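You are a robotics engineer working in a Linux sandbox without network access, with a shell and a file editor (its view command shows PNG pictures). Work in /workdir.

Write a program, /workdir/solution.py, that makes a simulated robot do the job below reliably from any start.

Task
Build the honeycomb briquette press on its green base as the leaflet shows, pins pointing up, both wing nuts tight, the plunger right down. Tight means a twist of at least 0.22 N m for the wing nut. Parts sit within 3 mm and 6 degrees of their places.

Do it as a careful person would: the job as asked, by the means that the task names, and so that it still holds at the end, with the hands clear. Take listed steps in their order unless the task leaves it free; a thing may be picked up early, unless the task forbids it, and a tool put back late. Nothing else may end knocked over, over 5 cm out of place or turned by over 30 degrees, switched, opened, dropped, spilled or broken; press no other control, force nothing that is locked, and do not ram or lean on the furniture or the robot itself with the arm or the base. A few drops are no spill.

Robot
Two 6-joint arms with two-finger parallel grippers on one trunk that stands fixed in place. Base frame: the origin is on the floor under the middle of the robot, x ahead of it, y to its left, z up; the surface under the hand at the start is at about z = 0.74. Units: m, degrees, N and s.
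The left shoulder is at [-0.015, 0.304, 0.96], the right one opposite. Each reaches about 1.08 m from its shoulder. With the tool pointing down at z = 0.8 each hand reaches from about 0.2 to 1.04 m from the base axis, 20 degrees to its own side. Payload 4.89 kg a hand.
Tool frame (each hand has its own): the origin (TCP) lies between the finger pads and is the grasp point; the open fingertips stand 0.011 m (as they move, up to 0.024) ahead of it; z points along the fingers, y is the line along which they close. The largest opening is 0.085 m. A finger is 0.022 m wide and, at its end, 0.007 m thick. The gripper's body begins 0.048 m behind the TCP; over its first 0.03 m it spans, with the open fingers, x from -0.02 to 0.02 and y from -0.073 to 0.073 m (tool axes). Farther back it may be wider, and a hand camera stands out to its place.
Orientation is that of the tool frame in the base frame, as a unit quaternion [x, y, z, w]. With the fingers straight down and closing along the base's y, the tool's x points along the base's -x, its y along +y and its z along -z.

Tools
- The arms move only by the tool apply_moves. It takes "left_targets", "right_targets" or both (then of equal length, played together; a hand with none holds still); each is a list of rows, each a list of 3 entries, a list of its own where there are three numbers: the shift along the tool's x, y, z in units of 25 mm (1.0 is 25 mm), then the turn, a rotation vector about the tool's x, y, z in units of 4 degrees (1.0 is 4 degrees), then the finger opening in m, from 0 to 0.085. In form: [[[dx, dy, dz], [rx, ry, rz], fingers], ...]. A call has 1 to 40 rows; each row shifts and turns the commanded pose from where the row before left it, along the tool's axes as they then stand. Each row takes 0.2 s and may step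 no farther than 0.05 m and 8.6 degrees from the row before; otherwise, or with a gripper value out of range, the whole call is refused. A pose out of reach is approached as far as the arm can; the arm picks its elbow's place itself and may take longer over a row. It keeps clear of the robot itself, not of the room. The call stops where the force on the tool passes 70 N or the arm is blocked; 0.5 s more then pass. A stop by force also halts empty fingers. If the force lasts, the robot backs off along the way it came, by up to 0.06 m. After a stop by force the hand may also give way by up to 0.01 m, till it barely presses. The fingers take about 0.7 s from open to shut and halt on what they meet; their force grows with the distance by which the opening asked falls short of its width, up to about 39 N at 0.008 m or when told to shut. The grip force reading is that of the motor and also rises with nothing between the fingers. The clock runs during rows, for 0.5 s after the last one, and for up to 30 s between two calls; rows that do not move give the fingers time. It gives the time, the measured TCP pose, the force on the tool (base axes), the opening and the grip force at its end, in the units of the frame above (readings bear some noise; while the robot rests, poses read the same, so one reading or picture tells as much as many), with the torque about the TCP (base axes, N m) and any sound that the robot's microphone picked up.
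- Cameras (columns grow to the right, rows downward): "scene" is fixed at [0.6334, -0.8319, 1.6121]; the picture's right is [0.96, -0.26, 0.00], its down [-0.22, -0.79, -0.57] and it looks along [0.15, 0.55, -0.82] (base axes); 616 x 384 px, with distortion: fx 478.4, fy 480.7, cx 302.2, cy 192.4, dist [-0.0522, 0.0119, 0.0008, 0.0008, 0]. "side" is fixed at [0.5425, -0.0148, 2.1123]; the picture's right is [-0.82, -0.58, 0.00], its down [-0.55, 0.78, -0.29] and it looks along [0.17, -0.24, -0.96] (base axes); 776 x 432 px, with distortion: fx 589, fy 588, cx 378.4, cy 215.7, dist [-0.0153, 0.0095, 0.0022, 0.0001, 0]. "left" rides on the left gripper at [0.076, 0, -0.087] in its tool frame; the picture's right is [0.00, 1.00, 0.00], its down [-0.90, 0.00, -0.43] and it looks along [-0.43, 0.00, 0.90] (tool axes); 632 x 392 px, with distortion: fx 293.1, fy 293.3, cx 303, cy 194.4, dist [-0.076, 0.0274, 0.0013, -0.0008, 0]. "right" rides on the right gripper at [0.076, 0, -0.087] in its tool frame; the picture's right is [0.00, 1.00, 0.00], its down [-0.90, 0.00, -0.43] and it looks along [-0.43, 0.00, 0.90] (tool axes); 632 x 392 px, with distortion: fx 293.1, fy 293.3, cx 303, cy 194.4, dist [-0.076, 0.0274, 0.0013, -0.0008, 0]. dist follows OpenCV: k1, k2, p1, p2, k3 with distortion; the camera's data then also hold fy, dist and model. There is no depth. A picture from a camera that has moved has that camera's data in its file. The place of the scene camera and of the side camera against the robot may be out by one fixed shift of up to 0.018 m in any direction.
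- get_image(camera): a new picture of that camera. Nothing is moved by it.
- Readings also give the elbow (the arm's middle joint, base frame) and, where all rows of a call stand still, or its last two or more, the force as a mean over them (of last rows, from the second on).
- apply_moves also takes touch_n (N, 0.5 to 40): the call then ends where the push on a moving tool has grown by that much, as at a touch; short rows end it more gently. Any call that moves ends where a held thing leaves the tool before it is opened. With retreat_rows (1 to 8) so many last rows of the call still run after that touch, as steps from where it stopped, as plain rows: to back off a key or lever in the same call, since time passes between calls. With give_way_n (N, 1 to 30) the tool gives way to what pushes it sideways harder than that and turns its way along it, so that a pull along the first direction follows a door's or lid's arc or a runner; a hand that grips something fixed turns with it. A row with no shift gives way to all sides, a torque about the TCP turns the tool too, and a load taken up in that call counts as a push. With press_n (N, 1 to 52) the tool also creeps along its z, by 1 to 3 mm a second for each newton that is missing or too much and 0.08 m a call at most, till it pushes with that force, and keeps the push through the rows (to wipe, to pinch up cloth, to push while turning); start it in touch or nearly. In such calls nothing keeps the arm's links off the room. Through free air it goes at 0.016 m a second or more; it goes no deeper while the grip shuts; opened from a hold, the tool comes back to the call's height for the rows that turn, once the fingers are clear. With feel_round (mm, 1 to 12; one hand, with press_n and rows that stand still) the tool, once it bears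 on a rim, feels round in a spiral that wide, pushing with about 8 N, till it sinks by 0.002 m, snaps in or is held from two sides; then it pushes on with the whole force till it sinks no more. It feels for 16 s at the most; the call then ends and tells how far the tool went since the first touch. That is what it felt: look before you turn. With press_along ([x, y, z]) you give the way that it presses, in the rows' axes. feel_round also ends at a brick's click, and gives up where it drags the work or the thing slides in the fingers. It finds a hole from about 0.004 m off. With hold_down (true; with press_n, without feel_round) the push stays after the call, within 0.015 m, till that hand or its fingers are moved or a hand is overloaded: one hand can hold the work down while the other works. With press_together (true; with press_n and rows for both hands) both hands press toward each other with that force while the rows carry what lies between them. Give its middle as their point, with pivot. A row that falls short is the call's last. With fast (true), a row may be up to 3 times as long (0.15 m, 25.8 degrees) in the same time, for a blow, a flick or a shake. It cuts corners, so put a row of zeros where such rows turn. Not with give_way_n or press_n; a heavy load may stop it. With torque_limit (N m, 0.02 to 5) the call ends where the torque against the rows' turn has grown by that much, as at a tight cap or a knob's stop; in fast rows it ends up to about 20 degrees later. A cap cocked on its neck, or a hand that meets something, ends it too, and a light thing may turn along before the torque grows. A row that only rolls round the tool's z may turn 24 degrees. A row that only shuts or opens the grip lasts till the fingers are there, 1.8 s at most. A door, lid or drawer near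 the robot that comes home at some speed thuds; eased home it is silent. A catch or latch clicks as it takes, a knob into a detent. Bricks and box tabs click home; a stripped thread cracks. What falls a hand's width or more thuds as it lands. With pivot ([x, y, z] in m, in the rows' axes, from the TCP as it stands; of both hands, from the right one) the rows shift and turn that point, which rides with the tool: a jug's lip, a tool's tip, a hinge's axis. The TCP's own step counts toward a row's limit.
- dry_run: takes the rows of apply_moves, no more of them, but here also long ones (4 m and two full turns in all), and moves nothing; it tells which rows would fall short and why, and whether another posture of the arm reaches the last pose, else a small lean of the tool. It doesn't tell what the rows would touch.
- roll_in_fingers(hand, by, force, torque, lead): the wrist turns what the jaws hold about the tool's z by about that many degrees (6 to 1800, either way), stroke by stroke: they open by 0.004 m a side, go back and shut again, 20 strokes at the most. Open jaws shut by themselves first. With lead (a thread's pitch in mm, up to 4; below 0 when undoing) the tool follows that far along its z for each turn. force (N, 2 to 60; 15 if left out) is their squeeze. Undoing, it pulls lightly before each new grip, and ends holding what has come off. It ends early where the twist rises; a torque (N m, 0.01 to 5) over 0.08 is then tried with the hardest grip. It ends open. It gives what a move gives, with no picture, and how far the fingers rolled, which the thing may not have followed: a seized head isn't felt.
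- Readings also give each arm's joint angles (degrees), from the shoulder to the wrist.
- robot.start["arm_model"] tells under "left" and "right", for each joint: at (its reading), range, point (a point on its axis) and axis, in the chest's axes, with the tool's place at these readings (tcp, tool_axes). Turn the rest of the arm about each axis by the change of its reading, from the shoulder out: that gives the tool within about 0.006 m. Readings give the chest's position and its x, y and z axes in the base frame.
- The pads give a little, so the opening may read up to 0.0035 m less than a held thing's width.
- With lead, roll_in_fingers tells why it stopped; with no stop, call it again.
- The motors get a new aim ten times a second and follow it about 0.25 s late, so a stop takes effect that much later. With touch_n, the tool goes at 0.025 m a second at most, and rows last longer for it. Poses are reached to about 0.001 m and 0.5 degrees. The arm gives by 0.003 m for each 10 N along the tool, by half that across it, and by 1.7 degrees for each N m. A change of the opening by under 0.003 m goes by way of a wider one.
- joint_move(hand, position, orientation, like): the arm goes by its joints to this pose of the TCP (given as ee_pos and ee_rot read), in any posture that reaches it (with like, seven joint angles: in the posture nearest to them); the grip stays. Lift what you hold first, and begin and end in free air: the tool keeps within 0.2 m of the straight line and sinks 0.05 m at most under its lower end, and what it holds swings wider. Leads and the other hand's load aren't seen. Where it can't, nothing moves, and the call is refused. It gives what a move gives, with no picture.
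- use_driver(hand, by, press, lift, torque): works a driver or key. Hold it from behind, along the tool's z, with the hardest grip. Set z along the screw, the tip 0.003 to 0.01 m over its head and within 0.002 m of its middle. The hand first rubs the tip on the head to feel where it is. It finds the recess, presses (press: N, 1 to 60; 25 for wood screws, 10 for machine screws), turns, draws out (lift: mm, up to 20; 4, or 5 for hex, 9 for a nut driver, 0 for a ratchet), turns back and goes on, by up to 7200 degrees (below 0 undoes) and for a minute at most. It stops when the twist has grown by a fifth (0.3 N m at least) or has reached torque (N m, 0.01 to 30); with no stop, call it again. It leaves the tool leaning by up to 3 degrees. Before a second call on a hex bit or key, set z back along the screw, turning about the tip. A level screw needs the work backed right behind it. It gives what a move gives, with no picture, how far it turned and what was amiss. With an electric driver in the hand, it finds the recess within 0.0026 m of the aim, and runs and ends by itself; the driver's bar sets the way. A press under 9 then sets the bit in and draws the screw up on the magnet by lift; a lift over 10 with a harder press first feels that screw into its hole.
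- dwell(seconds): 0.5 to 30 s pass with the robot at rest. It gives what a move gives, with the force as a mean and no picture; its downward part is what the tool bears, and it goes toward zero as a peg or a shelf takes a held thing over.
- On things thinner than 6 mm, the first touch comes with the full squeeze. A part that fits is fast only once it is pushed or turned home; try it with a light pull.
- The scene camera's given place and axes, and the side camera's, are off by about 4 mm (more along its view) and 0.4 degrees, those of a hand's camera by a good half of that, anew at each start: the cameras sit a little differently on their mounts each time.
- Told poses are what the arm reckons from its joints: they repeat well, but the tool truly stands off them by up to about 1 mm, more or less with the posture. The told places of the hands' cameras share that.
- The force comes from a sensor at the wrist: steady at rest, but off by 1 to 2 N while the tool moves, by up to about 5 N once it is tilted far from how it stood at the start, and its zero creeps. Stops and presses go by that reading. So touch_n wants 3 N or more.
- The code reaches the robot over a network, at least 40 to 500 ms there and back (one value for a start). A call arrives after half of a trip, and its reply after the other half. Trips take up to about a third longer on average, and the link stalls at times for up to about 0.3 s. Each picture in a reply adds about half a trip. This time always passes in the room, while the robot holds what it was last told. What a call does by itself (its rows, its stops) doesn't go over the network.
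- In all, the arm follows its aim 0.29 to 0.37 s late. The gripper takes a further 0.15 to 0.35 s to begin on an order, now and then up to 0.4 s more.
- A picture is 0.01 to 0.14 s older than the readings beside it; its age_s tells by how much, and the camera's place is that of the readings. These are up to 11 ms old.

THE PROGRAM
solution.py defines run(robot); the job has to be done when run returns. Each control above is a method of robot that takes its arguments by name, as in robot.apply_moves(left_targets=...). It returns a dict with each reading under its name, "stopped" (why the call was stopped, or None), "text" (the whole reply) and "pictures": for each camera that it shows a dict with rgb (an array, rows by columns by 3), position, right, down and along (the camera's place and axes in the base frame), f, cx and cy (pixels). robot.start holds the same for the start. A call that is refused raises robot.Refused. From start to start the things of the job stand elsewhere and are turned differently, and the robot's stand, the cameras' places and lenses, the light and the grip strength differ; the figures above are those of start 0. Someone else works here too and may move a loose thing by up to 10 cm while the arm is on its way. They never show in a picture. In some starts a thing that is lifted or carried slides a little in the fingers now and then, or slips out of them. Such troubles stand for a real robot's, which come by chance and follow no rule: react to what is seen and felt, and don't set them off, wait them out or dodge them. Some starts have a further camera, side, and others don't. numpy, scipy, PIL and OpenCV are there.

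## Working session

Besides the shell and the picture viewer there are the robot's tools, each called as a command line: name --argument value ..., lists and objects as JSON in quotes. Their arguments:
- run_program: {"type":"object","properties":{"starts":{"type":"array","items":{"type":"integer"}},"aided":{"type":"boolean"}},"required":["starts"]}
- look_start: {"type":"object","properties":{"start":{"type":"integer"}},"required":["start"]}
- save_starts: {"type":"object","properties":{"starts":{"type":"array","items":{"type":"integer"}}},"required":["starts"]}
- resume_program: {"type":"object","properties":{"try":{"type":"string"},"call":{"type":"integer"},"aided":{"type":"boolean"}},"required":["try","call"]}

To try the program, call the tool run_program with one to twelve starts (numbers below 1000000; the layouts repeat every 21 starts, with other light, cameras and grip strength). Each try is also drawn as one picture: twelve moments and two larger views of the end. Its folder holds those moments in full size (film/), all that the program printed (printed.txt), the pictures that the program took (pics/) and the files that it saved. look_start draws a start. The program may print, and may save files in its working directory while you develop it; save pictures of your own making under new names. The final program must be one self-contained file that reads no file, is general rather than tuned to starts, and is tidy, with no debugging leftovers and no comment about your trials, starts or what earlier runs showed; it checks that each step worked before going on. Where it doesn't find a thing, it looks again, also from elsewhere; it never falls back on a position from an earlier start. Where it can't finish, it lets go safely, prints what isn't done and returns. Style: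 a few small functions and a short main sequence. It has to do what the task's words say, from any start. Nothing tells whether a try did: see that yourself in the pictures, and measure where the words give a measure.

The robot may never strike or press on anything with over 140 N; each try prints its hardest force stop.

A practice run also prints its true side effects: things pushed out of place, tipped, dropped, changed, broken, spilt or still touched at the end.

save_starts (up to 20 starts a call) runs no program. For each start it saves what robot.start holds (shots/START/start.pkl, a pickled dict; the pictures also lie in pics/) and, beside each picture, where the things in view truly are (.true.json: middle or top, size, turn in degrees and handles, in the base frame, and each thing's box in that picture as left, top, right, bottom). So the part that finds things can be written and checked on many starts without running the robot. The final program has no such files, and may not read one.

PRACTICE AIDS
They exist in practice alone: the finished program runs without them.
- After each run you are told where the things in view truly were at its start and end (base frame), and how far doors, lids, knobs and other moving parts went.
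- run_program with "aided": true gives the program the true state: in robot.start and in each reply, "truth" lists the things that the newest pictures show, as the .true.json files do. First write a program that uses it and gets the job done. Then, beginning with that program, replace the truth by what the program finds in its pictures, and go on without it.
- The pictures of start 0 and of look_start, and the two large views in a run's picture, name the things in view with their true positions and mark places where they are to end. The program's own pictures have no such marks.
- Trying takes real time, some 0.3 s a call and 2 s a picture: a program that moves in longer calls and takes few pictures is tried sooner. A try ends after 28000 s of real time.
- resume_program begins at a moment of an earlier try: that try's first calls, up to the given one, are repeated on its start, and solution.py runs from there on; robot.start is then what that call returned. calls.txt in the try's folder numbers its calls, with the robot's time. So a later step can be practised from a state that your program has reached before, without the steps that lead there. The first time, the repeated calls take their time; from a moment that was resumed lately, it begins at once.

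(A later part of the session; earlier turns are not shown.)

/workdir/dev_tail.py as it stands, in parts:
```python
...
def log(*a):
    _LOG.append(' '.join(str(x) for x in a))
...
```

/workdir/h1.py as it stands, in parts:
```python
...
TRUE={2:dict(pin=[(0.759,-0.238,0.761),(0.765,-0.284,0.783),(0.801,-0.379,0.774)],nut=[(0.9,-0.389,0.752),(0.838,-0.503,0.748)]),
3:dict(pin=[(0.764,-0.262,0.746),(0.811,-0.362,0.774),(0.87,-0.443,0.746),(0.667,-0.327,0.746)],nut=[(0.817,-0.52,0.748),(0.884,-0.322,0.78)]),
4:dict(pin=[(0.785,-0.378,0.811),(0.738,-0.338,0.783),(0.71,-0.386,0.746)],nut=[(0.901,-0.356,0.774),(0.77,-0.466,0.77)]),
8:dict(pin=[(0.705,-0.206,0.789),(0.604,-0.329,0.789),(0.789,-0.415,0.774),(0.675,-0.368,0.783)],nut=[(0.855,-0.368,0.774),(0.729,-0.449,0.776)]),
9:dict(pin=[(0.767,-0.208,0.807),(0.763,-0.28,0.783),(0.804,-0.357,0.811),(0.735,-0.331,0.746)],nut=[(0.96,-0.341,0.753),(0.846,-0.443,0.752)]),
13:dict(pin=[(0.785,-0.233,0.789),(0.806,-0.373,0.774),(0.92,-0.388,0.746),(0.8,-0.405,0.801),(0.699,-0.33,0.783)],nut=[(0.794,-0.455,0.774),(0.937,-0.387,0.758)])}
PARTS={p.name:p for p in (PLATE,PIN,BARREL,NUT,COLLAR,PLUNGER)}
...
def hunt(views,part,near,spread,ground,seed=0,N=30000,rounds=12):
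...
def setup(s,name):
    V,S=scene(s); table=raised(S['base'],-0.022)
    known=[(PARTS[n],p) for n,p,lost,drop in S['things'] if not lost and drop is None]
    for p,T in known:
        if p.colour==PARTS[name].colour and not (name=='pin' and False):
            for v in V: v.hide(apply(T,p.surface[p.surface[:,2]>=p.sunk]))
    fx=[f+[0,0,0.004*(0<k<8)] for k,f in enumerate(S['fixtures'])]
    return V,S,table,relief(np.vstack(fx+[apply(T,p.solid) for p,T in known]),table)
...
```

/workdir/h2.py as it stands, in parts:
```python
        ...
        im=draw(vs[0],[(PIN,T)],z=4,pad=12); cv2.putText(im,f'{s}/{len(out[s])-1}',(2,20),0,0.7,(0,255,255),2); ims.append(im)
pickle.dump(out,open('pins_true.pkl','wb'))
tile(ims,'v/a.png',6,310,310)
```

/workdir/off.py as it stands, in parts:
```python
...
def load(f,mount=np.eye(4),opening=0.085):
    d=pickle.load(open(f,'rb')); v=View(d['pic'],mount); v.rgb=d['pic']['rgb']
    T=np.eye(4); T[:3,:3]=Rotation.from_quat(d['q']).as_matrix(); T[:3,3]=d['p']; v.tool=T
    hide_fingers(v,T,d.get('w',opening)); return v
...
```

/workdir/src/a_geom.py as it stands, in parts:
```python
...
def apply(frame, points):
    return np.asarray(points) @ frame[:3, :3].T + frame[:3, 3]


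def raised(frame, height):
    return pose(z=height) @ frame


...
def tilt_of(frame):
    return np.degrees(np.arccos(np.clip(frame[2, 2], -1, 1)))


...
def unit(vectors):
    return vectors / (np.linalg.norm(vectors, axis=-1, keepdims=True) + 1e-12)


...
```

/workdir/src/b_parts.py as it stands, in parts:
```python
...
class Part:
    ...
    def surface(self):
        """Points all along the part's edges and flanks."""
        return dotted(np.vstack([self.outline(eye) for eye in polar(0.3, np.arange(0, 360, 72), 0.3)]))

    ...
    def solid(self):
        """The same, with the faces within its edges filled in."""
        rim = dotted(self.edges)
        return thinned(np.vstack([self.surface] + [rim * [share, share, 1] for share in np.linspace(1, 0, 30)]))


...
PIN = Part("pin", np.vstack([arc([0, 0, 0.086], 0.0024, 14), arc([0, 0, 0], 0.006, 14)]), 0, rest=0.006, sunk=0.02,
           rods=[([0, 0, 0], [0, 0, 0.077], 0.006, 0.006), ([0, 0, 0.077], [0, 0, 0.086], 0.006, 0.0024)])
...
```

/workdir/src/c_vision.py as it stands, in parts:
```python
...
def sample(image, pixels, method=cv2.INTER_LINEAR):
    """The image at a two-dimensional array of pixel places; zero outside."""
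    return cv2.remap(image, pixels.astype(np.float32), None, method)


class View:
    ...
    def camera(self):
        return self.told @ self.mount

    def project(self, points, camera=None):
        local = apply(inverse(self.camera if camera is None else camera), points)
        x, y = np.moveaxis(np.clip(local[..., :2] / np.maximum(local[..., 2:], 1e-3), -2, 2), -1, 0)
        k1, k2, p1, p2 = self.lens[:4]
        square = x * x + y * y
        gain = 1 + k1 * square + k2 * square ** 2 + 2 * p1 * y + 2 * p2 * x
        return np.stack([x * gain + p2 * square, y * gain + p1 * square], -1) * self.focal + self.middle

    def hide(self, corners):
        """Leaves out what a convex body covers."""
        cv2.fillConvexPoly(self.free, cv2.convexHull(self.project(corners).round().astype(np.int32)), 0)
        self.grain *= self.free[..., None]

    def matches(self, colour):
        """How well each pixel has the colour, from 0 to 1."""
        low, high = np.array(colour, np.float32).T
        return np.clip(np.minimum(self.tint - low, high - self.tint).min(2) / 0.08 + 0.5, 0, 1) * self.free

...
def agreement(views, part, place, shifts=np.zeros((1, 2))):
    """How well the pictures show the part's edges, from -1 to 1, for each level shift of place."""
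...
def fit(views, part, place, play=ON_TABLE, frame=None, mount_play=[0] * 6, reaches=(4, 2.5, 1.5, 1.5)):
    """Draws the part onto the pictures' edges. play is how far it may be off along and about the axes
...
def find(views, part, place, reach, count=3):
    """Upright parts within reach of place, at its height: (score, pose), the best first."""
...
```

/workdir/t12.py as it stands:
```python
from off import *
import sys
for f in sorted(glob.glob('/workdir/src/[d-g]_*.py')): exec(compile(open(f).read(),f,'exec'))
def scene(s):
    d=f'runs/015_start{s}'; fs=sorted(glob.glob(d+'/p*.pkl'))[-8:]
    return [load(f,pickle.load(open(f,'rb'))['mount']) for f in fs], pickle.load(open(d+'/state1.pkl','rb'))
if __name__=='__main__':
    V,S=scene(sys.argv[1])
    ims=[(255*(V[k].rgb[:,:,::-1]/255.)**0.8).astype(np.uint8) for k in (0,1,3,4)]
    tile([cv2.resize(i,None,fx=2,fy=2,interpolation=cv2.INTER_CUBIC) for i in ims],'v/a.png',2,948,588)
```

View /workdir/v/a.png

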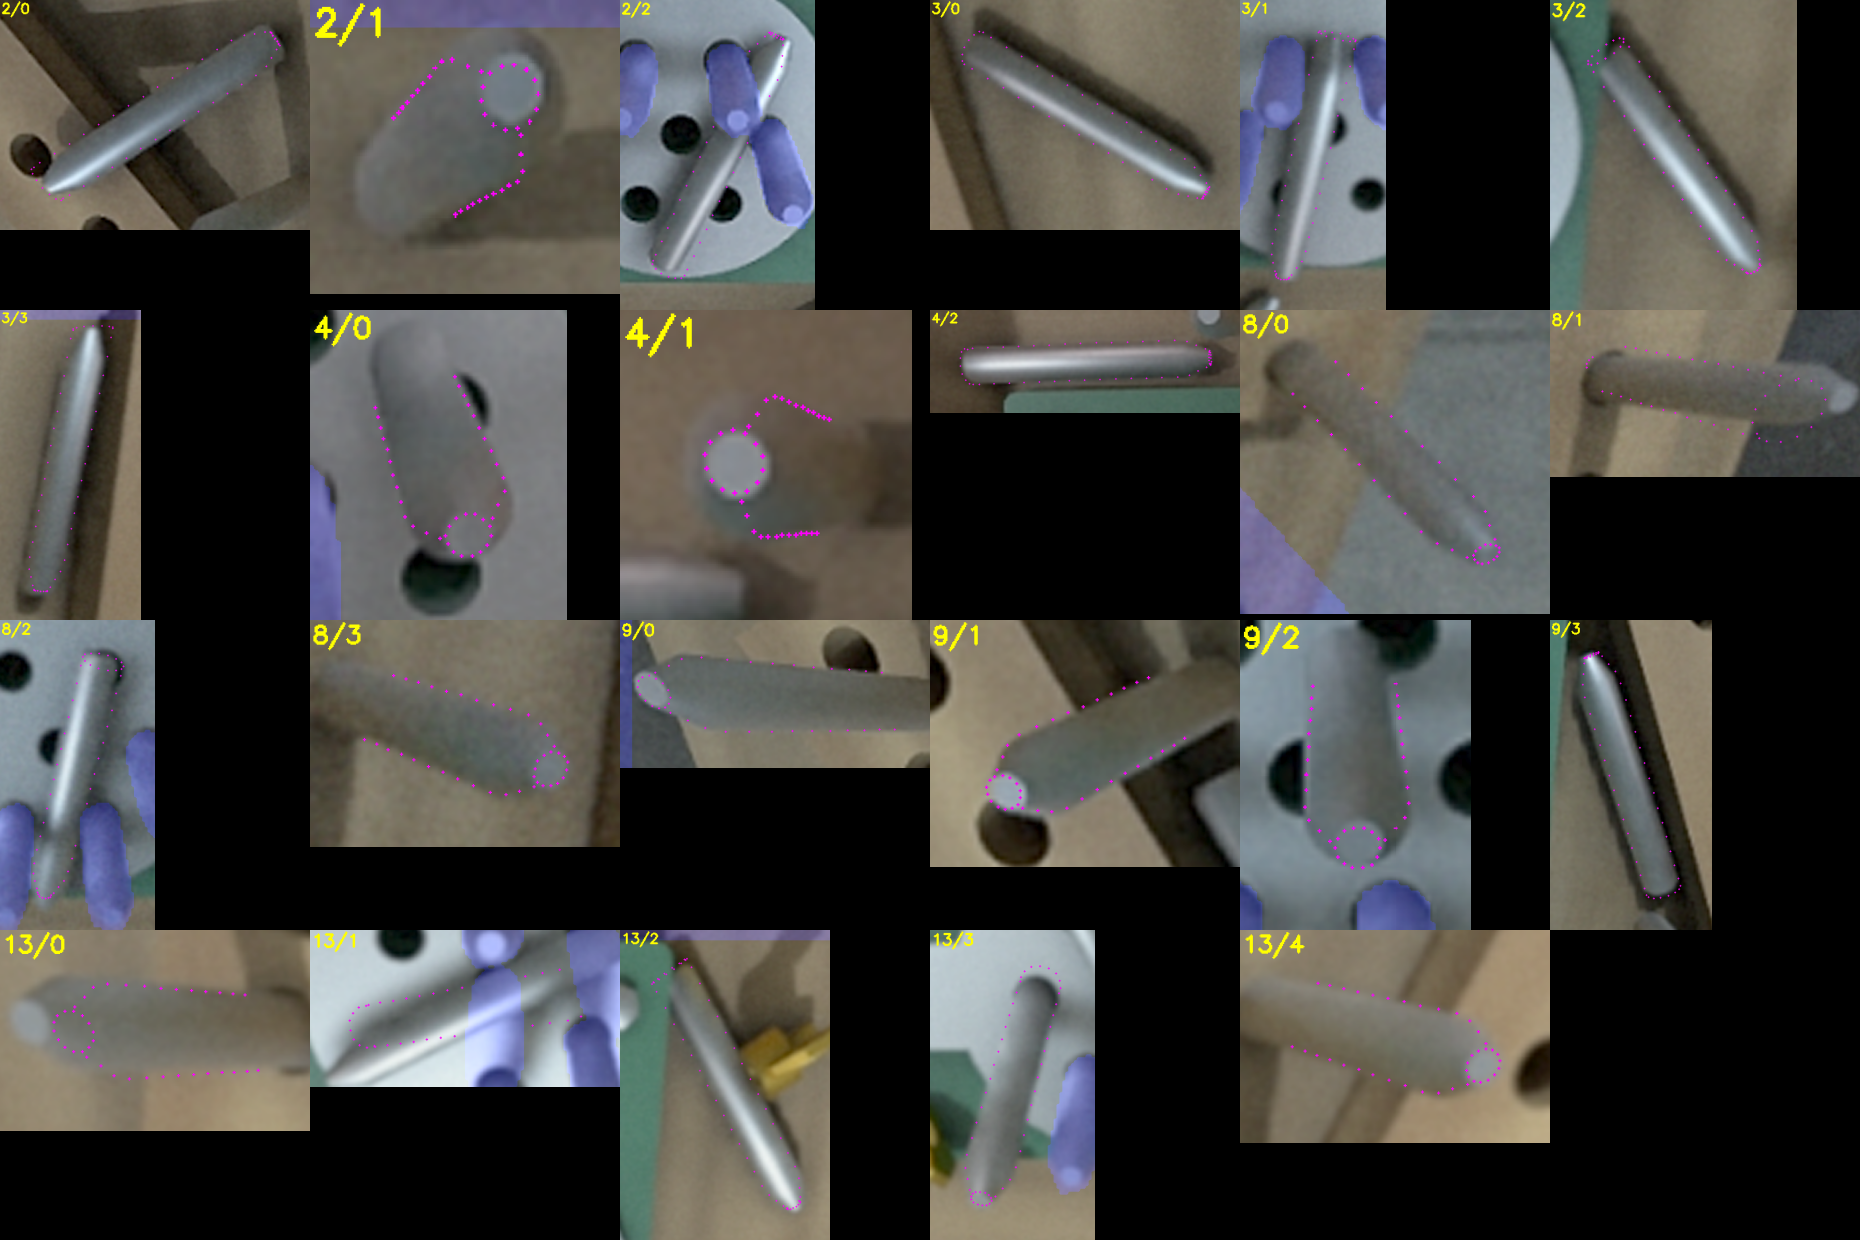

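```bash
cd /workdir && cat > h3.py <<'E'
from h1 import *
import h1
def gleam(views,R,t,S=np.linspace(-0.036,0.036,6)):
    a=R[:,:,2]; P=t[:,None]+a[:,None]*S[:,None]; tot=0; seen=0
    for v in views:
        side=unit(np.cross(a,v.camera[:3,3]-t))[:,None]*0.0055
        px=v.project(P); d=v.project(P+side)-px
        mid,l,r=(sample(v.blue,px+k*d) for k in (0,1,-1)); f=sample(v.free,px)
        tot=tot+np.clip((mid-np.maximum(l,r))/0.35,-0.3,1)*f; seen=seen+f
    return tot/(seen+0.1*len(views))
def prep(V):
    for v in V: v.blue=cv2.GaussianBlur(np.log(v.rgb[...,2].astype(np.float32)+4),(0,0),1.2)
def rate2(views,part,R,t,mid):
    t=t+R[:,:,2]*(0.043-mid[2])
    g=gleam(views,R,t,np.r_[np.linspace(-0.038,0.038,7),-0.049,0.049])
    return g[:,:7].mean(1)-0.25*np.clip(g[:,7:],0,1).sum(1)+0.5*rate0(views,part,R,t,np.array([0,0,0.043]))
rate0=h1.rate
if __name__=='__main__':
    h1.rate=rate2
    for s in map(int,sys.argv[1:]):
        V,S,table,ground=setup(s,'pin'); prep(V); t0=time.time()
        out=hunt(V,PIN,table[:3,3],0.08,ground); print('==',s,'%.1f s'%(time.time()-t0))
        tr=np.array(TRUE[s]['pin'])
        for sc,T,t in out[:7]:
            c=apply(T,[0,0,0.043]); d=np.linalg.norm(tr-c,axis=1)
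            print('  %.2f agr %.2f'%(sc,agreement(V,PIN,T)[0]),c,'tilt %.0f'%tilt_of(T),'truth %d off %.0f mm'%(d.argmin(),d.min()*1e3),gleam(V,T[None,:3,:3],c[None])[0].round(1))
E
(python3 h3.py 2 3 4 > o1.txt 2>&1 & python3 h3.py 8 9 13 > o2.txt 2>&1; wait); cat o1.txt o2.txt
```

```text
== 2 5.3 s
  1.05 agr 0.31 [ 0.7559 -0.2378  0.761 ] tilt 71 truth 0 off 3 mm [0.6 0.7 0.7 0.9 0.9 0.9]
  0.88 agr 0.41 [ 0.909  -0.6065  0.7484] tilt 84 truth 2 off 253 mm [0.4 0.9 0.7 0.5 0.6 0.6]
  0.84 agr 0.37 [ 0.8819 -0.6252  0.7542] tilt 92 truth 2 off 260 mm [0.4 0.4 0.5 0.6 0.9 0.1]
  0.81 agr 0.24 [ 0.7977 -0.3779  0.7775] tilt 93 truth 2 off 5 mm [0.3 0.5 0.9 0.6 0.8 0.8]
  0.71 agr 0.41 [ 0.8909 -0.6074  0.7622] tilt 114 truth 2 off 246 mm [0.3 0.2 0.5 0.7 0.6 0.4]
  0.68 agr 0.35 [ 0.8624 -0.1418  0.7731] tilt 122 truth 0 off 142 mm [0.7 0.7 0.6 0.6 0.7 0.4]
== 3 5.8 s
  1.24 agr 0.52 [ 0.8692 -0.445   0.7488] tilt 91 truth 2 off 4 mm [0.9 0.9 0.9 0.9 0.9 0.9]
  1.22 agr 0.54 [ 0.6666 -0.3292  0.7501] tilt 84 truth 3 off 5 mm [0.8 0.9 0.9 0.9 0.9 0.9]
  1.20 agr 0.45 [ 0.7641 -0.2636  0.751 ] tilt 94 truth 0 off 5 mm [0.9 0.9 0.9 0.9 0.9 0.9]
  0.98 agr 0.30 [ 0.808  -0.3606  0.7756] tilt 96 truth 1 off 4 mm [0.9 0.6 0.7 0.8 0.8 0.8]
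  0.85 agr 0.36 [ 0.6872 -0.3205  0.7667] tilt 125 truth 3 off 30 mm [0.1 0.4 0.6 0.7 0.9 0.6]
  0.83 agr 0.44 [ 0.6725 -0.3377  0.7701] tilt 59 truth 3 off 27 mm [0.8 0.6 0.7 0.3 0.3 0.3]
  0.82 agr 0.27 [ 0.8691 -0.4245  0.7573] tilt 76 truth 2 off 22 mm [0.9 0.9 0.8 0.5 0.2 0.3]
== 4 5.5 s
  1.12 agr 0.31 [ 0.7084 -0.3869  0.7509] tilt 88 truth 2 off 5 mm [0.9 0.9 0.9 0.9 0.9 0.9]
  0.87 agr 0.42 [ 0.9009 -0.6042  0.7541] tilt 91 truth 0 off 260 mm [0.3 0.8 0.7 0.4 0.5 0.5]
  0.76 agr 0.29 [ 0.7041 -0.3971  0.7677] tilt 126 truth 2 off 25 mm [0.3 0.4 0.4 0.6 0.8 0.9]
  0.75 agr 0.45 [ 0.8522 -0.1854  0.7593] tilt 90 truth 1 off 192 mm [0.5 0.7 0.6 0.5 0.7 0. ]
  0.73 agr 0.42 [ 0.8796 -0.6244  0.755 ] tilt 75 truth 0 off 270 mm [0.3 0.5 0.5 0.7 0.7 0.1]
  0.71 agr 0.25 [ 0.725  -0.3777  0.7764] tilt 148 truth 2 off 35 mm [0.2 0.5 0.5 0.5 0.7 0.8]
== 8 5.4 s
  0.90 agr 0.25 [ 0.7876 -0.4182  0.7771] tilt 91 truth 2 off 5 mm [0.5 0.8 0.8 0.8 0.6 0.4]
  0.71 agr 0.39 [ 0.8846 -0.641   0.7552] tilt 83 truth 2 off 246 mm [ 0.8  0.8  0.4  0.4  0.3 -0.2]
  0.69 agr 0.43 [ 0.8589 -0.6633  0.7569] tilt 109 truth 2 off 259 mm [0.3 0.2 0.3 0.7 0.4 0.3]
  0.69 agr 0.49 [ 0.8137 -0.1956  0.7705] tilt 74 truth 0 off 111 mm [0.4 0.4 0.3 0.4 0.5 0.5]
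  0.67 agr 0.19 [ 0.796  -0.4308  0.7924] tilt 137 truth 2 off 25 mm [0.1 0.4 0.5 0.8 0.7 0.6]
  0.58 agr 0.17 [ 0.5941 -0.4728  0.7793] tilt 135 truth 3 off 132 mm [0.7 0.5 0.3 0.1 0.3 0.4]
  0.55 agr 0.15 [ 0.7726 -0.3964  0.7797] tilt 94 truth 2 off 25 mm [-0.1 -0.1  0.4  0.7  0.8  0.6]
== 9 6.0 s
  1.30 agr 0.64 [ 0.7361 -0.3328  0.7498] tilt 98 truth 3 off 4 mm [0.9 0.9 0.9 0.9 0.9 0.9]
  0.86 agr 0.40 [ 0.8787 -0.63    0.7523] tilt 90 truth 2 off 289 mm [0.5 0.6 0.5 0.7 0.9 0.2]
  0.84 agr 0.16 [ 0.7533 -0.294   0.7504] tilt 94 truth 1 off 37 mm [ 0.3 -0.2 -0.3  0.9  0.9  0.8]
  0.84 agr 0.35 [ 0.7278 -0.3513  0.7509] tilt 86 truth 3 off 22 mm [ 0.9  0.9  0.9  0.9 -0.3 -0.2]
  0.81 agr 0.42 [ 0.9021 -0.6073  0.7532] tilt 99 truth 2 off 275 mm [0.4 0.4 0.4 0.8 0.8 0.4]
  0.80 agr 0.37 [ 0.7365 -0.3469  0.7729] tilt 48 truth 3 off 31 mm [0.9 0.7 0.5 0.3 0.4 0. ]
  0.75 agr 0.31 [ 0.7624 -0.283   0.7847] tilt 4 truth 1 off 4 mm [0.7 0.8 0.7 0.5 0.1 0.5]
== 13 5.6 s
  1.12 agr 0.37 [ 0.919  -0.3941  0.7477] tilt 94 truth 2 off 6 mm [0.6 0.9 0.9 0.9 0.9 0.9]
  0.81 agr 0.18 [ 0.916  -0.4151  0.7464] tilt 92 truth 2 off 27 mm [ 0.9  0.9  0.9  0.9 -0.2  0. ]
  0.69 agr 0.42 [ 0.9171 -0.5937  0.7589] tilt 104 truth 2 off 206 mm [0.2 0.2 0.2 0.4 0.9 0.1]
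  0.69 agr 0.39 [ 0.9015 -0.614   0.7548] tilt 97 truth 2 off 227 mm [0.1 0.3 0.7 0.5 0.5 0.3]
  0.66 agr 0.32 [ 0.9077 -0.4068  0.7746] tilt 141 truth 2 off 36 mm [0.1 0.1 0.2 0.5 0.8 0.9]
  0.64 agr 0.09 [ 0.6139 -0.4515  0.7869] tilt 47 truth 4 off 148 mm [0.4 0.4 0.4 0.4 0.6 0.9]
  0.62 agr 0.25 [ 0.8091 -0.3756  0.7807] tilt 102 truth 1 off 8 mm [0.  0.4 0.  0.5 0.7 0.6]
```

```bash
cd /workdir && cat > h4.py <<'E'
from h1 import *
DIRS=Rotation.random(400,random_state=0).apply([0,0,1])
_O={}
def outlines(part):
    if part.name not in _O:
        mid=part.surface.mean(0)
        _O[part.name]=np.array([e[np.linspace(0,len(e)-1,28).astype(int)] for e in map(part.outline,mid+0.3*DIRS)])
    return _O[part.name]
def prep(V,part):
    for v in V:
        v.blue=cv2.GaussianBlur(np.log(v.rgb[...,2].astype(np.float32)+4),(0,0),1.0); v.col=v.matches(part.colour) if part.colour else None
def gleam(v,R,t):
    a=R[:,:,2]; P=t[:,None]+a[:,None]*np.r_[np.linspace(0.005,0.078,6),-0.006,0.092][:,None]
    eye=unit(v.camera[:3,3]-t); side=unit(np.cross(a,eye))[:,None]*0.0055
    h=unit(np.cross(a,np.cross(eye+[0,0,1],a)))[:,None]*0.006
    mid,l,r=(sample(v.blue,v.project(P+o)) for o in (h,side,-side))
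    g=np.clip((mid-np.maximum(l,r))/0.4,-0.3,1)*sample(v.free,v.project(P))
    return g[:,:6].mean(1)-0.25*np.clip(g[:,6:],0,1).sum(1)
def rate(views,part,R,t,parts=False):
    tot=0;seen=0;col=0; mid=part.surface.mean(0)
    C=part.solid[::len(part.solid)//12]@R.transpose(0,2,1)+t[:,None]
    for v in views:
        eye=np.einsum('nij,ni->nj',R,v.camera[:3,3]-t)-mid
        E=outlines(part)[(eye@DIRS.T).argmax(1)]
        px=v.project(E[...,:3]@R.transpose(0,2,1)+t[:,None]); al=unit(v.project((E[...,:3]+1e-4*E[...,3:])@R.transpose(0,2,1)+t[:,None])-px)
        g=sample(v.grain,px)
        tot=tot-(g[...,0]*(al[...,0]**2-al[...,1]**2)+2*g[...,1]*al[...,0]*al[...,1]).mean(1); seen=seen+sample(v.free,px).mean(1)
        col=col+(sample(v.col,v.project(C)).mean(1) if part.colour else gleam(v,R,t)*(1-R[:,2,2]**2))
    if parts: return np.c_[tot/(seen+0.5),col/(seen+0.5)]
    return (tot+col)/(seen+0.5)
def hunt(views,ref,part,near,spread,ground,seed=0,N=30000,rounds=12):
    rng=np.random.default_rng(seed); mid=part.surface.mean(0); hull=part.surface[::len(part.surface)//40]-mid
    turns=Rotation.from_quat(rng.normal(size=(N,4))*np.where(np.arange(N)[:,None]%3,1,[0,0,1,1])); t=near+rng.normal(0,spread,(N,3)); t[:,2]=rng.uniform(0,1.2,N)
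    for k,scale in enumerate(np.geomspace(1,0.08,rounds)):
        R=turns.as_matrix(); pts=hull@R.transpose(0,2,1)
        rest=(ground(pts+t[:,None])-pts[...,2]).max(1); t[:,2]=np.clip(t[:,2],rest-0.001-part.sunk*(R[:,2,2]>0.9),rest+0.003)
        sc=rate(views,part,R,t-R@mid)-0.7*np.clip(rate(ref,part,R,t-R@mid),0,1)
        order=np.argsort(-sc); first=np.sort(np.unique(np.round(t[order]/0.015),axis=0,return_index=True)[1]); best=order[first][:int(600*scale**1.5)]
        res=[(sc[i],R[i],t[i].copy()) for i in best]
        kids=np.repeat(best,int(40/scale**0.7)); size=scale*rng.random((len(kids),1))**1.5*(np.diff(kids,prepend=-1)==0)[:,None]
        flip=Rotation.from_rotvec(np.pi*np.eye(3)[rng.integers(0,3,len(kids))]*(rng.random((len(kids),1))<0.3)*(size>0))
        turns=Rotation.from_rotvec(rng.normal(0,0.4,(len(kids),3))*size)*turns[kids]*flip; t=t[kids]+rng.normal(0,0.015,(len(kids),3))*size
    out=[]
    for s,R,t in res:
        T=np.eye(4);T[:3,:3]=R;T[:3,3]=t-R@mid
        if all(np.linalg.norm(t-o[2])>0.03 for o in out): out.append((s,T,t))
    return out
def reference(s):
    d=f'runs/015_start{s}'; fs=sorted(glob.glob(d+'/p*.pkl')); m=pickle.load(open(fs[-1],'rb'))['mount']
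    return [load(f,m) for f in fs[:8]]
if __name__=='__main__':
    name=sys.argv[1]; part=PARTS[name]; keep=[]
    for s in map(int,sys.argv[2:]):
        V,S,table,ground=setup(s,name); prep(V,part); ref=reference(s); prep(ref,part)
        tr=np.array(TRUE[s][name.split()[-1]])
        for k,c0 in enumerate(tr):
            V,S,table,ground=setup(s,name)
            if name=='pin':
                for j,T in enumerate(pickle.load(open('pins_true.pkl','rb'))[s]):
                    if j!=k and (s,j)!=(13,1):
                        for v in V: v.hide(apply(T,PIN.surface))
            prep(V,part); t0=time.time()
            out=hunt(V,ref,part,c0+[0.03,-0.03,0],0.05,ground); print('==',s,k,c0,'%.1f s'%(time.time()-t0))
            keep.append((s,k,out[0][1]))
            for sc,T,t in out[:3]:
                c=apply(T,[0,0,0.043 if name=='pin' else 0.012]); d=np.linalg.norm(tr-c,axis=1)
                print('  %.2f'%sc,rate(V,part,T[None,:3,:3],T[None,:3,3],True)[0].round(2),c,'tilt %.0f'%tilt_of(T),'truth %d off %.0f mm'%(d.argmin(),d.min()*1e3),flush=True)
    pickle.dump(keep,open('hunt_%s.pkl'%sys.argv[2],'wb'))
E
export OMP_NUM_THREADS=1 OPENBLAS_NUM_THREADS=1; (python3 h4.py pin 2 3 4 > o1.txt 2>&1 & python3 h4.py pin 8 9 13 > o2.txt 2>&1; wait); cat o1.txt o2.txt
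```

```text
== 2 0 [ 0.759 -0.238  0.761] 18.0 s
  1.18 [0.45 0.72] [ 0.7587 -0.2385  0.7588] tilt 104 truth 0 off 2 mm
  0.92 [0.37 0.55] [ 0.845  -0.1489  0.761 ] tilt 95 truth 0 off 124 mm
== 2 1 [ 0.765 -0.284  0.783] 19.7 s
  0.86 [0.37 0.49] [ 0.8451 -0.1537  0.7673] tilt 101 truth 0 off 121 mm
  0.61 [0.36 0.25] [ 0.8454 -0.3599  0.7727] tilt 88 truth 2 off 48 mm
  0.58 [0.32 0.27] [ 0.7816 -0.4207  0.7742] tilt 94 truth 2 off 46 mm
== 2 2 [ 0.801 -0.379  0.774] 18.2 s
  1.02 [0.29 0.73] [ 0.7988 -0.3804  0.7739] tilt 90 truth 2 off 3 mm
  0.63 [0.24 0.39] [ 0.8276 -0.5257  0.7509] tilt 96 truth 2 off 151 mm
  0.61 [0.37 0.25] [ 0.8464 -0.3586  0.7726] tilt 89 truth 2 off 50 mm
== 3 0 [ 0.764 -0.262  0.746] 18.3 s
  1.39 [0.55 0.85] [ 0.7636 -0.2631  0.7457] tilt 89 truth 0 off 1 mm
  0.81 [0.41 0.4 ] [ 0.8565 -0.1819  0.7592] tilt 89 truth 0 off 123 mm
  0.79 [0.22 0.56] [ 0.7708 -0.2919  0.7549] tilt 79 truth 0 off 32 mm
== 3 1 [ 0.811 -0.362  0.774] 17.4 s
  1.16 [0.31 0.85] [ 0.8076 -0.3591  0.775 ] tilt 89 truth 1 off 5 mm
== 3 2 [ 0.87  -0.443  0.746] 17.4 s
  1.50 [0.55 0.95] [ 0.8695 -0.4447  0.7463] tilt 87 truth 2 off 2 mm
  0.72 [0.24 0.48] [ 0.8701 -0.4114  0.7583] tilt 108 truth 2 off 34 mm
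== 3 3 [ 0.667 -0.327  0.746] 17.7 s
  1.48 [0.59 0.9 ] [ 0.6672 -0.3271  0.7467] tilt 88 truth 3 off 1 mm
  0.87 [0.24 0.63] [ 0.6473 -0.3542  0.7525] tilt 79 truth 3 off 34 mm
== 4 0 [ 0.785 -0.378  0.811] 18.0 s
  0.57 [0.26 0.31] [ 0.8584 -0.3464  0.776 ] tilt 98 truth 0 off 87 mm
  0.53 [ 0.53 -0.  ] [ 0.7849 -0.3779  0.8125] tilt 0 truth 0 off 1 mm
  0.49 [0.44 0.09] [ 0.7653 -0.3318  0.7525] tilt 79 truth 1 off 41 mm
== 4 1 [ 0.738 -0.338  0.783] 17.9 s
  0.57 [0.26 0.31] [ 0.8587 -0.3457  0.7738] tilt 91 truth 0 off 89 mm
  0.51 [0.44 0.08] [ 0.7651 -0.3311  0.7472] tilt 86 truth 1 off 45 mm
  0.49 [0.22 0.28] [ 0.7731 -0.4028  0.7764] tilt 96 truth 0 off 44 mm
== 4 2 [ 0.71  -0.386  0.746] 17.5 s
  1.33 [0.37 0.97] [ 0.7103 -0.3853  0.748 ] tilt 86 truth 2 off 2 mm
== 8 0 [ 0.705 -0.206  0.789] 18.2 s
  0.81 [0.41 0.39] [ 0.8112 -0.194   0.7641] tilt 100 truth 0 off 110 mm
  0.54 [0.3  0.24] [ 0.6987 -0.3312  0.7491] tilt 84 truth 3 off 55 mm
  0.54 [0.32 0.21] [ 0.8563 -0.2442  0.7594] tilt 89 truth 0 off 159 mm
== 8 1 [ 0.604 -0.329  0.789] 20.3 s
  0.73 [0.23 0.5 ] [ 0.7529 -0.457   0.7816] tilt 80 truth 2 off 56 mm
  0.58 [0.28 0.3 ] [ 0.6978 -0.3315  0.7457] tilt 91 truth 3 off 57 mm
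== 8 2 [ 0.789 -0.415  0.774] 18.4 s
  0.97 [0.29 0.68] [ 0.7871 -0.4171  0.7738] tilt 90 truth 2 off 3 mm
  0.75 [0.25 0.5 ] [ 0.7501 -0.4578  0.7785] tilt 82 truth 2 off 58 mm
  0.66 [0.32 0.34] [ 0.8223 -0.3819  0.7757] tilt 95 truth 2 off 47 mm
== 8 3 [ 0.675 -0.368  0.783] 17.9 s
  0.75 [0.23 0.53] [ 0.7505 -0.4578  0.7766] tilt 85 truth 2 off 58 mm
  0.75 [0.4  0.35] [ 0.8095 -0.1972  0.7671] tilt 77 truth 0 off 107 mm
  0.73 [0.29 0.44] [ 0.8219 -0.3822  0.7764] tilt 96 truth 2 off 47 mm
== 9 0 [ 0.767 -0.208  0.807] 17.9 s
  0.96 [0.43 0.53] [ 0.8536 -0.1626  0.7622] tilt 86 truth 0 off 108 mm
  0.84 [0.33 0.51] [ 0.789  -0.2419  0.7462] tilt 92 truth 1 off 59 mm
  0.70 [0.32 0.38] [ 0.757  -0.2906  0.7512] tilt 82 truth 1 off 34 mm
== 9 1 [ 0.763 -0.28   0.783] 17.5 s
  0.94 [0.44 0.5 ] [ 0.8537 -0.1639  0.765 ] tilt 82 truth 0 off 106 mm
  0.68 [0.29 0.39] [ 0.7571 -0.2921  0.7498] tilt 84 truth 1 off 36 mm
  0.58 [ 0.58 -0.  ] [ 0.8044 -0.3587  0.8131] tilt 0 truth 2 off 3 mm
== 9 2 [ 0.804 -0.357  0.811] 18.2 s
  0.85 [0.31 0.54] [ 0.7893 -0.2425  0.7474] tilt 96 truth 1 off 58 mm
  0.73 [0.32 0.41] [ 0.7567 -0.2904  0.7499] tilt 81 truth 1 off 35 mm
  0.66 [ 0.66 -0.  ] [ 0.7434 -0.3193  0.7469] tilt 92 truth 3 off 14 mm
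== 9 3 [ 0.735 -0.331  0.746] 18.1 s
  1.58 [0.65 0.92] [ 0.7361 -0.3332  0.7484] tilt 93 truth 3 off 3 mm
  0.97 [0.34 0.64] [ 0.746  -0.3062  0.751 ] tilt 84 truth 3 off 28 mm
  0.83 [0.3  0.53] [ 0.7892 -0.2427  0.748 ] tilt 97 truth 1 off 57 mm
== 13 0 [ 0.785 -0.233  0.789] 17.7 s
  0.87 [0.25 0.62] [ 0.7965 -0.3718  0.775 ] tilt 85 truth 1 off 10 mm
  0.79 [0.36 0.43] [ 0.8363 -0.1563  0.7674] tilt 100 truth 0 off 95 mm
  0.63 [0.33 0.3 ] [ 0.8591 -0.346   0.7784] tilt 103 truth 1 off 60 mm
== 13 1 [ 0.806 -0.373  0.774] 17.3 s
  0.93 [0.37 0.56] [ 0.8053 -0.3738  0.7759] tilt 84 truth 1 off 2 mm
  0.53 [0.29 0.24] [ 0.8602 -0.3439  0.7859] tilt 113 truth 1 off 63 mm
  0.52 [0.28 0.26] [ 0.7864 -0.4188  0.7733] tilt 90 truth 3 off 34 mm
== 13 2 [ 0.92  -0.388  0.746] 15.7 s
  1.27 [0.34 0.93] [ 0.9193 -0.3949  0.7453] tilt 90 truth 2 off 7 mm
  0.89 [0.38 0.51] [ 0.8046 -0.3736  0.7754] tilt 90 truth 1 off 2 mm
== 13 3 [ 0.8   -0.405  0.801] 16.4 s
  0.88 [0.25 0.63] [ 0.796  -0.3716  0.7744] tilt 86 truth 1 off 10 mm
  0.61 [0.31 0.3 ] [ 0.8585 -0.3463  0.7767] tilt 99 truth 1 off 59 mm
  0.51 [0.3  0.21] [ 0.8071 -0.374   0.8021] tilt 49 truth 1 off 28 mm
== 13 4 [ 0.699 -0.33   0.783] 16.0 s
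  0.91 [0.38 0.53] [ 0.8049 -0.3741  0.7739] tilt 91 truth 1 off 2 mm
  0.62 [0.32 0.3 ] [ 0.8584 -0.3466  0.778 ] tilt 101 truth 1 off 59 mm
  0.52 [0.13 0.39] [ 0.768  -0.3631  0.7767] tilt 96 truth 1 off 39 mm
```

```bash
cd /workdir && cat > h5.py <<'E'
from h1 import *
for s in map(int,sys.argv[1:]):
    V,S,table,ground=setup(s,'pin'); t0=time.time(); res=[]
    for rest in (0,0.007,0.023,0.028):
        res+=[(sc,T,rest) for sc,T in find(V,PIN,raised(table,rest),0.27,6)]
    res.sort(key=lambda r:-r[0]); tr=np.array(TRUE[s]['pin']); print('==',s,'%.1f s'%(time.time()-t0),tr.tolist())
    for sc,T,rest in res[:14]:
        c=apply(T,[0,0,0.043]); d=np.linalg.norm(tr-c,axis=1); F=fit(V,PIN,T,[.01,.01,.004,0,0,0])
        print('  %.2f'%sc,rest,c,'truth %d off %.0f mm'%(d.argmin(),d.min()*1e3),'free z: %.2f'%agreement(V,PIN,F)[0],apply(F,[0,0,0.043]))
E
export OMP_NUM_THREADS=1 OPENBLAS_NUM_THREADS=1; (python3 h5.py 2 3 4 > o1.txt 2>&1 & python3 h5.py 8 9 13 > o2.txt 2>&1; wait); cat o1.txt o2.txt
```

```text
== 2 5.1 s [[0.759, -0.238, 0.761], [0.765, -0.284, 0.783], [0.801, -0.379, 0.774]]
  0.46 0.023 [ 0.5758 -0.5811  0.8054] truth 2 off 304 mm free z: 0.43 [ 0.5777 -0.5791  0.8055]
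  0.46 0 [ 0.7646 -0.2844  0.7824] truth 1 off 1 mm free z: 0.50 [ 0.7645 -0.2843  0.7821]
  0.45 0.028 [ 0.5812 -0.5763  0.8104] truth 2 off 298 mm free z: 0.42 [ 0.5833 -0.5747  0.8102]
  0.44 0 [ 0.6027 -0.6183  0.7824] truth 2 off 311 mm free z: 0.45 [ 0.6009 -0.6211  0.7794]
  0.42 0.007 [ 0.5755 -0.5798  0.7894] truth 2 off 302 mm free z: 0.38 [ 0.5769 -0.579   0.79  ]
  0.42 0.007 [ 0.6061 -0.613   0.7894] truth 2 off 305 mm free z: 0.41 [ 0.6065 -0.6124  0.7904]
  0.41 0.007 [ 0.5596 -0.5949  0.7894] truth 2 off 324 mm free z: 0.41 [ 0.5598 -0.5949  0.7879]
  0.40 0.028 [ 0.6196 -0.6081  0.8104] truth 2 off 294 mm free z: 0.42 [ 0.6177 -0.6101  0.8083]
  0.40 0.023 [ 0.6193 -0.6085  0.8054] truth 2 off 294 mm free z: 0.42 [ 0.6176 -0.6103  0.8036]
  0.39 0 [ 0.5439 -0.6066  0.7824] truth 2 off 343 mm free z: 0.44 [ 0.5461 -0.6051  0.7819]
  0.38 0 [ 0.5735 -0.5815  0.7824] truth 2 off 305 mm free z: 0.28 [ 0.5756 -0.5796  0.7833]
  0.36 0.028 [ 0.6757 -0.6161  0.8104] truth 2 off 271 mm free z: 0.36 [ 0.6767 -0.6135  0.8128]
  0.36 0.007 [ 0.6771 -0.6128  0.7894] truth 2 off 265 mm free z: 0.36 [ 0.677  -0.6129  0.789 ]
  0.35 0 [ 1.0036 -0.3801  0.7824] truth 2 off 203 mm free z: 0.31 [ 1.0066 -0.381   0.7814]
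== 3 4.9 s [[0.764, -0.262, 0.746], [0.811, -0.362, 0.774], [0.87, -0.443, 0.746], [0.667, -0.327, 0.746]]
  0.50 0 [ 0.6057 -0.6158  0.7828] truth 3 off 298 mm free z: 0.46 [ 0.6068 -0.6143  0.7827]
  0.48 0.007 [ 0.5723 -0.5823  0.7898] truth 3 off 276 mm free z: 0.46 [ 0.5747 -0.5808  0.7914]
  0.47 0.007 [ 0.6077 -0.6126  0.7898] truth 3 off 295 mm free z: 0.48 [ 0.6086 -0.6113  0.7904]
  0.47 0 [ 0.568  -0.585   0.7828] truth 3 off 279 mm free z: 0.44 [ 0.5707 -0.5831  0.7824]
  0.43 0.023 [ 0.5763 -0.5808  0.8058] truth 3 off 276 mm free z: 0.43 [ 0.578  -0.5792  0.8071]
  0.41 0.028 [ 0.6129 -0.6048  0.8108] truth 3 off 290 mm free z: 0.42 [ 0.614  -0.6031  0.8105]
  0.41 0.023 [ 0.6224 -0.6046  0.8058] truth 3 off 287 mm free z: 0.43 [ 0.6201 -0.608   0.8029]
  0.40 0.028 [ 0.5817 -0.576   0.8108] truth 3 off 271 mm free z: 0.40 [ 0.5828 -0.5753  0.811 ]
  0.38 0 [ 1.0026 -0.3837  0.7828] truth 2 off 150 mm free z: 0.29 [ 1.0028 -0.3838  0.7822]
  0.37 0.007 [ 1.0039 -0.3812  0.7898] truth 2 off 154 mm free z: 0.30 [ 1.005  -0.3812  0.7881]
  0.36 0.028 [ 0.5362 -0.5472  0.8108] truth 3 off 264 mm free z: 0.41 [ 0.5346 -0.5487  0.8112]
  0.33 0.023 [ 0.5809 -0.6369  0.8058] truth 3 off 327 mm free z: 0.29 [ 0.5808 -0.6371  0.8057]
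  0.33 0.023 [ 0.5519 -0.5478  0.8058] truth 3 off 256 mm free z: 0.28 [ 0.5517 -0.5468  0.8039]
  0.32 0.028 [ 0.5864 -0.6308  0.8108] truth 3 off 321 mm free z: 0.29 [ 0.5863 -0.6311  0.8108]
== 4 5.1 s [[0.785, -0.378, 0.811], [0.738, -0.338, 0.783], [0.71, -0.386, 0.746]]
  0.55 0 [ 0.7379 -0.3379  0.7833] truth 1 off 0 mm free z: 0.58 [ 0.7379 -0.3379  0.7829]
  0.50 0.028 [ 0.7849 -0.3776  0.8113] truth 0 off 0 mm free z: 0.59 [ 0.7848 -0.3776  0.811 ]
  0.47 0 [ 0.607  -0.6162  0.7833] truth 2 off 255 mm free z: 0.46 [ 0.6074 -0.6155  0.7841]
  0.46 0.023 [ 0.5757 -0.5828  0.8063] truth 2 off 246 mm free z: 0.45 [ 0.5778 -0.5808  0.8082]
  0.44 0.028 [ 0.5761 -0.5832  0.8113] truth 2 off 247 mm free z: 0.45 [ 0.5768 -0.5826  0.8121]
  0.44 0 [ 0.5705 -0.5855  0.7833] truth 2 off 246 mm free z: 0.39 [ 0.5723 -0.5841  0.7851]
  0.42 0.007 [ 0.5769 -0.581   0.7903] truth 2 off 240 mm free z: 0.39 [ 0.5773 -0.5807  0.7909]
  0.41 0.007 [ 0.5531 -0.6034  0.7903] truth 2 off 272 mm free z: 0.44 [ 0.5543 -0.6022  0.7906]
  0.41 0.007 [ 0.6208 -0.6096  0.7903] truth 2 off 245 mm free z: 0.36 [ 0.6204 -0.6101  0.7895]
  0.40 0.023 [ 0.6215 -0.6086  0.8063] truth 2 off 247 mm free z: 0.42 [ 0.6197 -0.6109  0.8071]
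  0.40 0.023 [ 0.7849 -0.3776  0.8063] truth 0 off 5 mm free z: 0.59 [ 0.7848 -0.3777  0.811 ]
  0.40 0 [ 0.5464 -0.6074  0.7833] truth 2 off 278 mm free z: 0.42 [ 0.5512 -0.6045  0.783 ]
  0.38 0.023 [ 0.6067 -0.6136  0.8063] truth 2 off 257 mm free z: 0.41 [ 0.608  -0.6121  0.8079]
  0.38 0 [ 1.002  -0.3918  0.7833] truth 0 off 219 mm free z: 0.33 [ 1.0025 -0.3919  0.7822]
== 8 5.1 s [[0.705, -0.206, 0.789], [0.604, -0.329, 0.789], [0.789, -0.415, 0.774], [0.675, -0.368, 0.783]]
  0.61 0.007 [ 0.6046 -0.3289  0.7902] truth 1 off 1 mm free z: 0.63 [ 0.6039 -0.3285  0.7893]
  0.56 0 [ 0.6751 -0.368   0.7832] truth 3 off 0 mm free z: 0.62 [ 0.6752 -0.3681  0.7834]
  0.50 0 [ 0.568  -0.6533  0.7832] truth 3 off 305 mm free z: 0.50 [ 0.5674 -0.654   0.7823]
  0.48 0.007 [ 0.54   -0.6153  0.7902] truth 3 off 282 mm free z: 0.47 [ 0.5402 -0.6152  0.7899]
  0.47 0 [ 0.5369 -0.6177  0.7832] truth 3 off 285 mm free z: 0.37 [ 0.5403 -0.6152  0.7853]
  0.47 0.023 [ 0.5407 -0.6156  0.8062] truth 3 off 283 mm free z: 0.48 [ 0.5427 -0.6137  0.8066]
  0.47 0.007 [ 0.5724 -0.6468  0.7902] truth 3 off 297 mm free z: 0.48 [ 0.5711 -0.6488  0.7879]
  0.46 0.028 [ 0.5456 -0.6117  0.8112] truth 3 off 277 mm free z: 0.46 [ 0.5463 -0.6112  0.8116]
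  0.44 0 [ 0.6006 -0.3263  0.7832] truth 1 off 7 mm free z: 0.63 [ 0.6039 -0.3285  0.7892]
  0.41 0.007 [ 0.675  -0.3679  0.7902] truth 3 off 7 mm free z: 0.53 [ 0.6752 -0.3681  0.7861]
  0.40 0.023 [ 0.5883 -0.6398  0.8062] truth 3 off 286 mm free z: 0.40 [ 0.586  -0.6419  0.8036]
  0.39 0.028 [ 0.5861 -0.6416  0.8112] truth 3 off 289 mm free z: 0.41 [ 0.5836 -0.6441  0.8081]
  0.39 0.028 [ 0.7513 -0.5992  0.8112] truth 2 off 192 mm free z: 0.39 [ 0.7512 -0.5995  0.8109]
  0.36 0.023 [ 0.7507 -0.602   0.8062] truth 2 off 194 mm free z: 0.39 [ 0.751  -0.6008  0.8077]
== 9 4.9 s [[0.767, -0.208, 0.807], [0.763, -0.28, 0.783], [0.804, -0.357, 0.811], [0.735, -0.331, 0.746]]
  0.51 0 [ 0.6056 -0.6162  0.7831] truth 3 off 315 mm free z: 0.51 [ 0.6053 -0.6165  0.7823]
  0.50 0.028 [ 0.8042 -0.3583  0.8111] truth 2 off 1 mm free z: 0.57 [ 0.8042 -0.3583  0.8111]
  0.49 0 [ 0.7633 -0.2806  0.7831] truth 1 off 1 mm free z: 0.54 [ 0.7633 -0.2807  0.7833]
  0.48 0.007 [ 0.6068 -0.6141  0.7901] truth 3 off 314 mm free z: 0.50 [ 0.6059 -0.6157  0.7883]
  0.44 0 [ 0.5717 -0.5832  0.7831] truth 3 off 303 mm free z: 0.40 [ 0.5745 -0.5814  0.7849]
  0.43 0.007 [ 0.573  -0.5824  0.7901] truth 3 off 302 mm free z: 0.43 [ 0.5762 -0.5801  0.7917]
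  0.43 0 [ 1.0144 -0.3768  0.7831] truth 2 off 213 mm free z: 0.43 [ 1.0151 -0.3768  0.7823]
  0.43 0.023 [ 0.7671 -0.208   0.8061] truth 0 off 1 mm free z: 0.46 [ 0.7673 -0.2084  0.8072]
  0.43 0.023 [ 0.5761 -0.5816  0.8061] truth 3 off 303 mm free z: 0.42 [ 0.5774 -0.5803  0.8075]
  0.41 0.023 [ 0.6195 -0.6096  0.8061] truth 3 off 307 mm free z: 0.43 [ 0.6195 -0.6097  0.8063]
  0.41 0.007 [ 1.0119 -0.3765  0.7901] truth 2 off 210 mm free z: 0.40 [ 1.0122 -0.3765  0.7888]
  0.40 0.023 [ 0.8042 -0.3582  0.8061] truth 2 off 5 mm free z: 0.56 [ 0.8042 -0.3583  0.811 ]
  0.40 0.028 [ 0.6225 -0.6058  0.8111] truth 3 off 304 mm free z: 0.42 [ 0.6205 -0.6083  0.8087]
  0.40 0.028 [ 0.5771 -0.5811  0.8111] truth 3 off 303 mm free z: 0.39 [ 0.578  -0.5803  0.812 ]
== 13 5.1 s [[0.785, -0.233, 0.789], [0.806, -0.373, 0.774], [0.92, -0.388, 0.746], [0.8, -0.405, 0.801], [0.699, -0.33, 0.783]]
  0.50 0.007 [ 0.5729 -0.5811  0.7903] truth 4 off 281 mm free z: 0.48 [ 0.5751 -0.5793  0.7911]
  0.50 0 [ 0.5693 -0.583   0.7833] truth 4 off 284 mm free z: 0.40 [ 0.5735 -0.5802  0.7842]
  0.47 0.023 [ 0.5727 -0.5812  0.8063] truth 4 off 282 mm free z: 0.46 [ 0.5739 -0.5803  0.807 ]
  0.46 0 [ 0.6032 -0.6166  0.7833] truth 3 off 290 mm free z: 0.47 [ 0.6017 -0.6191  0.7806]
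  0.46 0.028 [ 0.5787 -0.5769  0.8113] truth 4 off 276 mm free z: 0.47 [ 0.5791 -0.5766  0.8117]
  0.45 0.007 [ 0.6066 -0.6118  0.7903] truth 3 off 283 mm free z: 0.46 [ 0.6056 -0.6133  0.7887]
  0.43 0 [ 0.6991 -0.3295  0.7833] truth 4 off 1 mm free z: 0.46 [ 0.699  -0.3295  0.783 ]
  0.40 0.023 [ 0.6046 -0.6125  0.8063] truth 3 off 285 mm free z: 0.43 [ 0.6059 -0.6109  0.8077]
  0.39 0.028 [ 0.6106 -0.6057  0.8113] truth 3 off 276 mm free z: 0.42 [ 0.6109 -0.6056  0.8119]
  0.36 0.028 [ 0.6192 -0.5964  0.8113] truth 3 off 263 mm free z: 0.35 [ 0.6147 -0.601   0.8087]
  0.36 0 [ 0.5828 -0.6368  0.7833] truth 3 off 318 mm free z: 0.35 [ 0.5834 -0.636   0.7838]
  0.35 0.023 [ 0.6229 -0.6094  0.8063] truth 3 off 270 mm free z: 0.31 [ 0.6211 -0.6116  0.8075]
  0.34 0.028 [ 0.7503 -0.6033  0.8113] truth 3 off 205 mm free z: 0.31 [ 0.7499 -0.6041  0.8114]
  0.34 0 [ 0.9952 -0.3574  0.7833] truth 2 off 89 mm free z: 0.33 [ 0.9962 -0.3573  0.7815]
```

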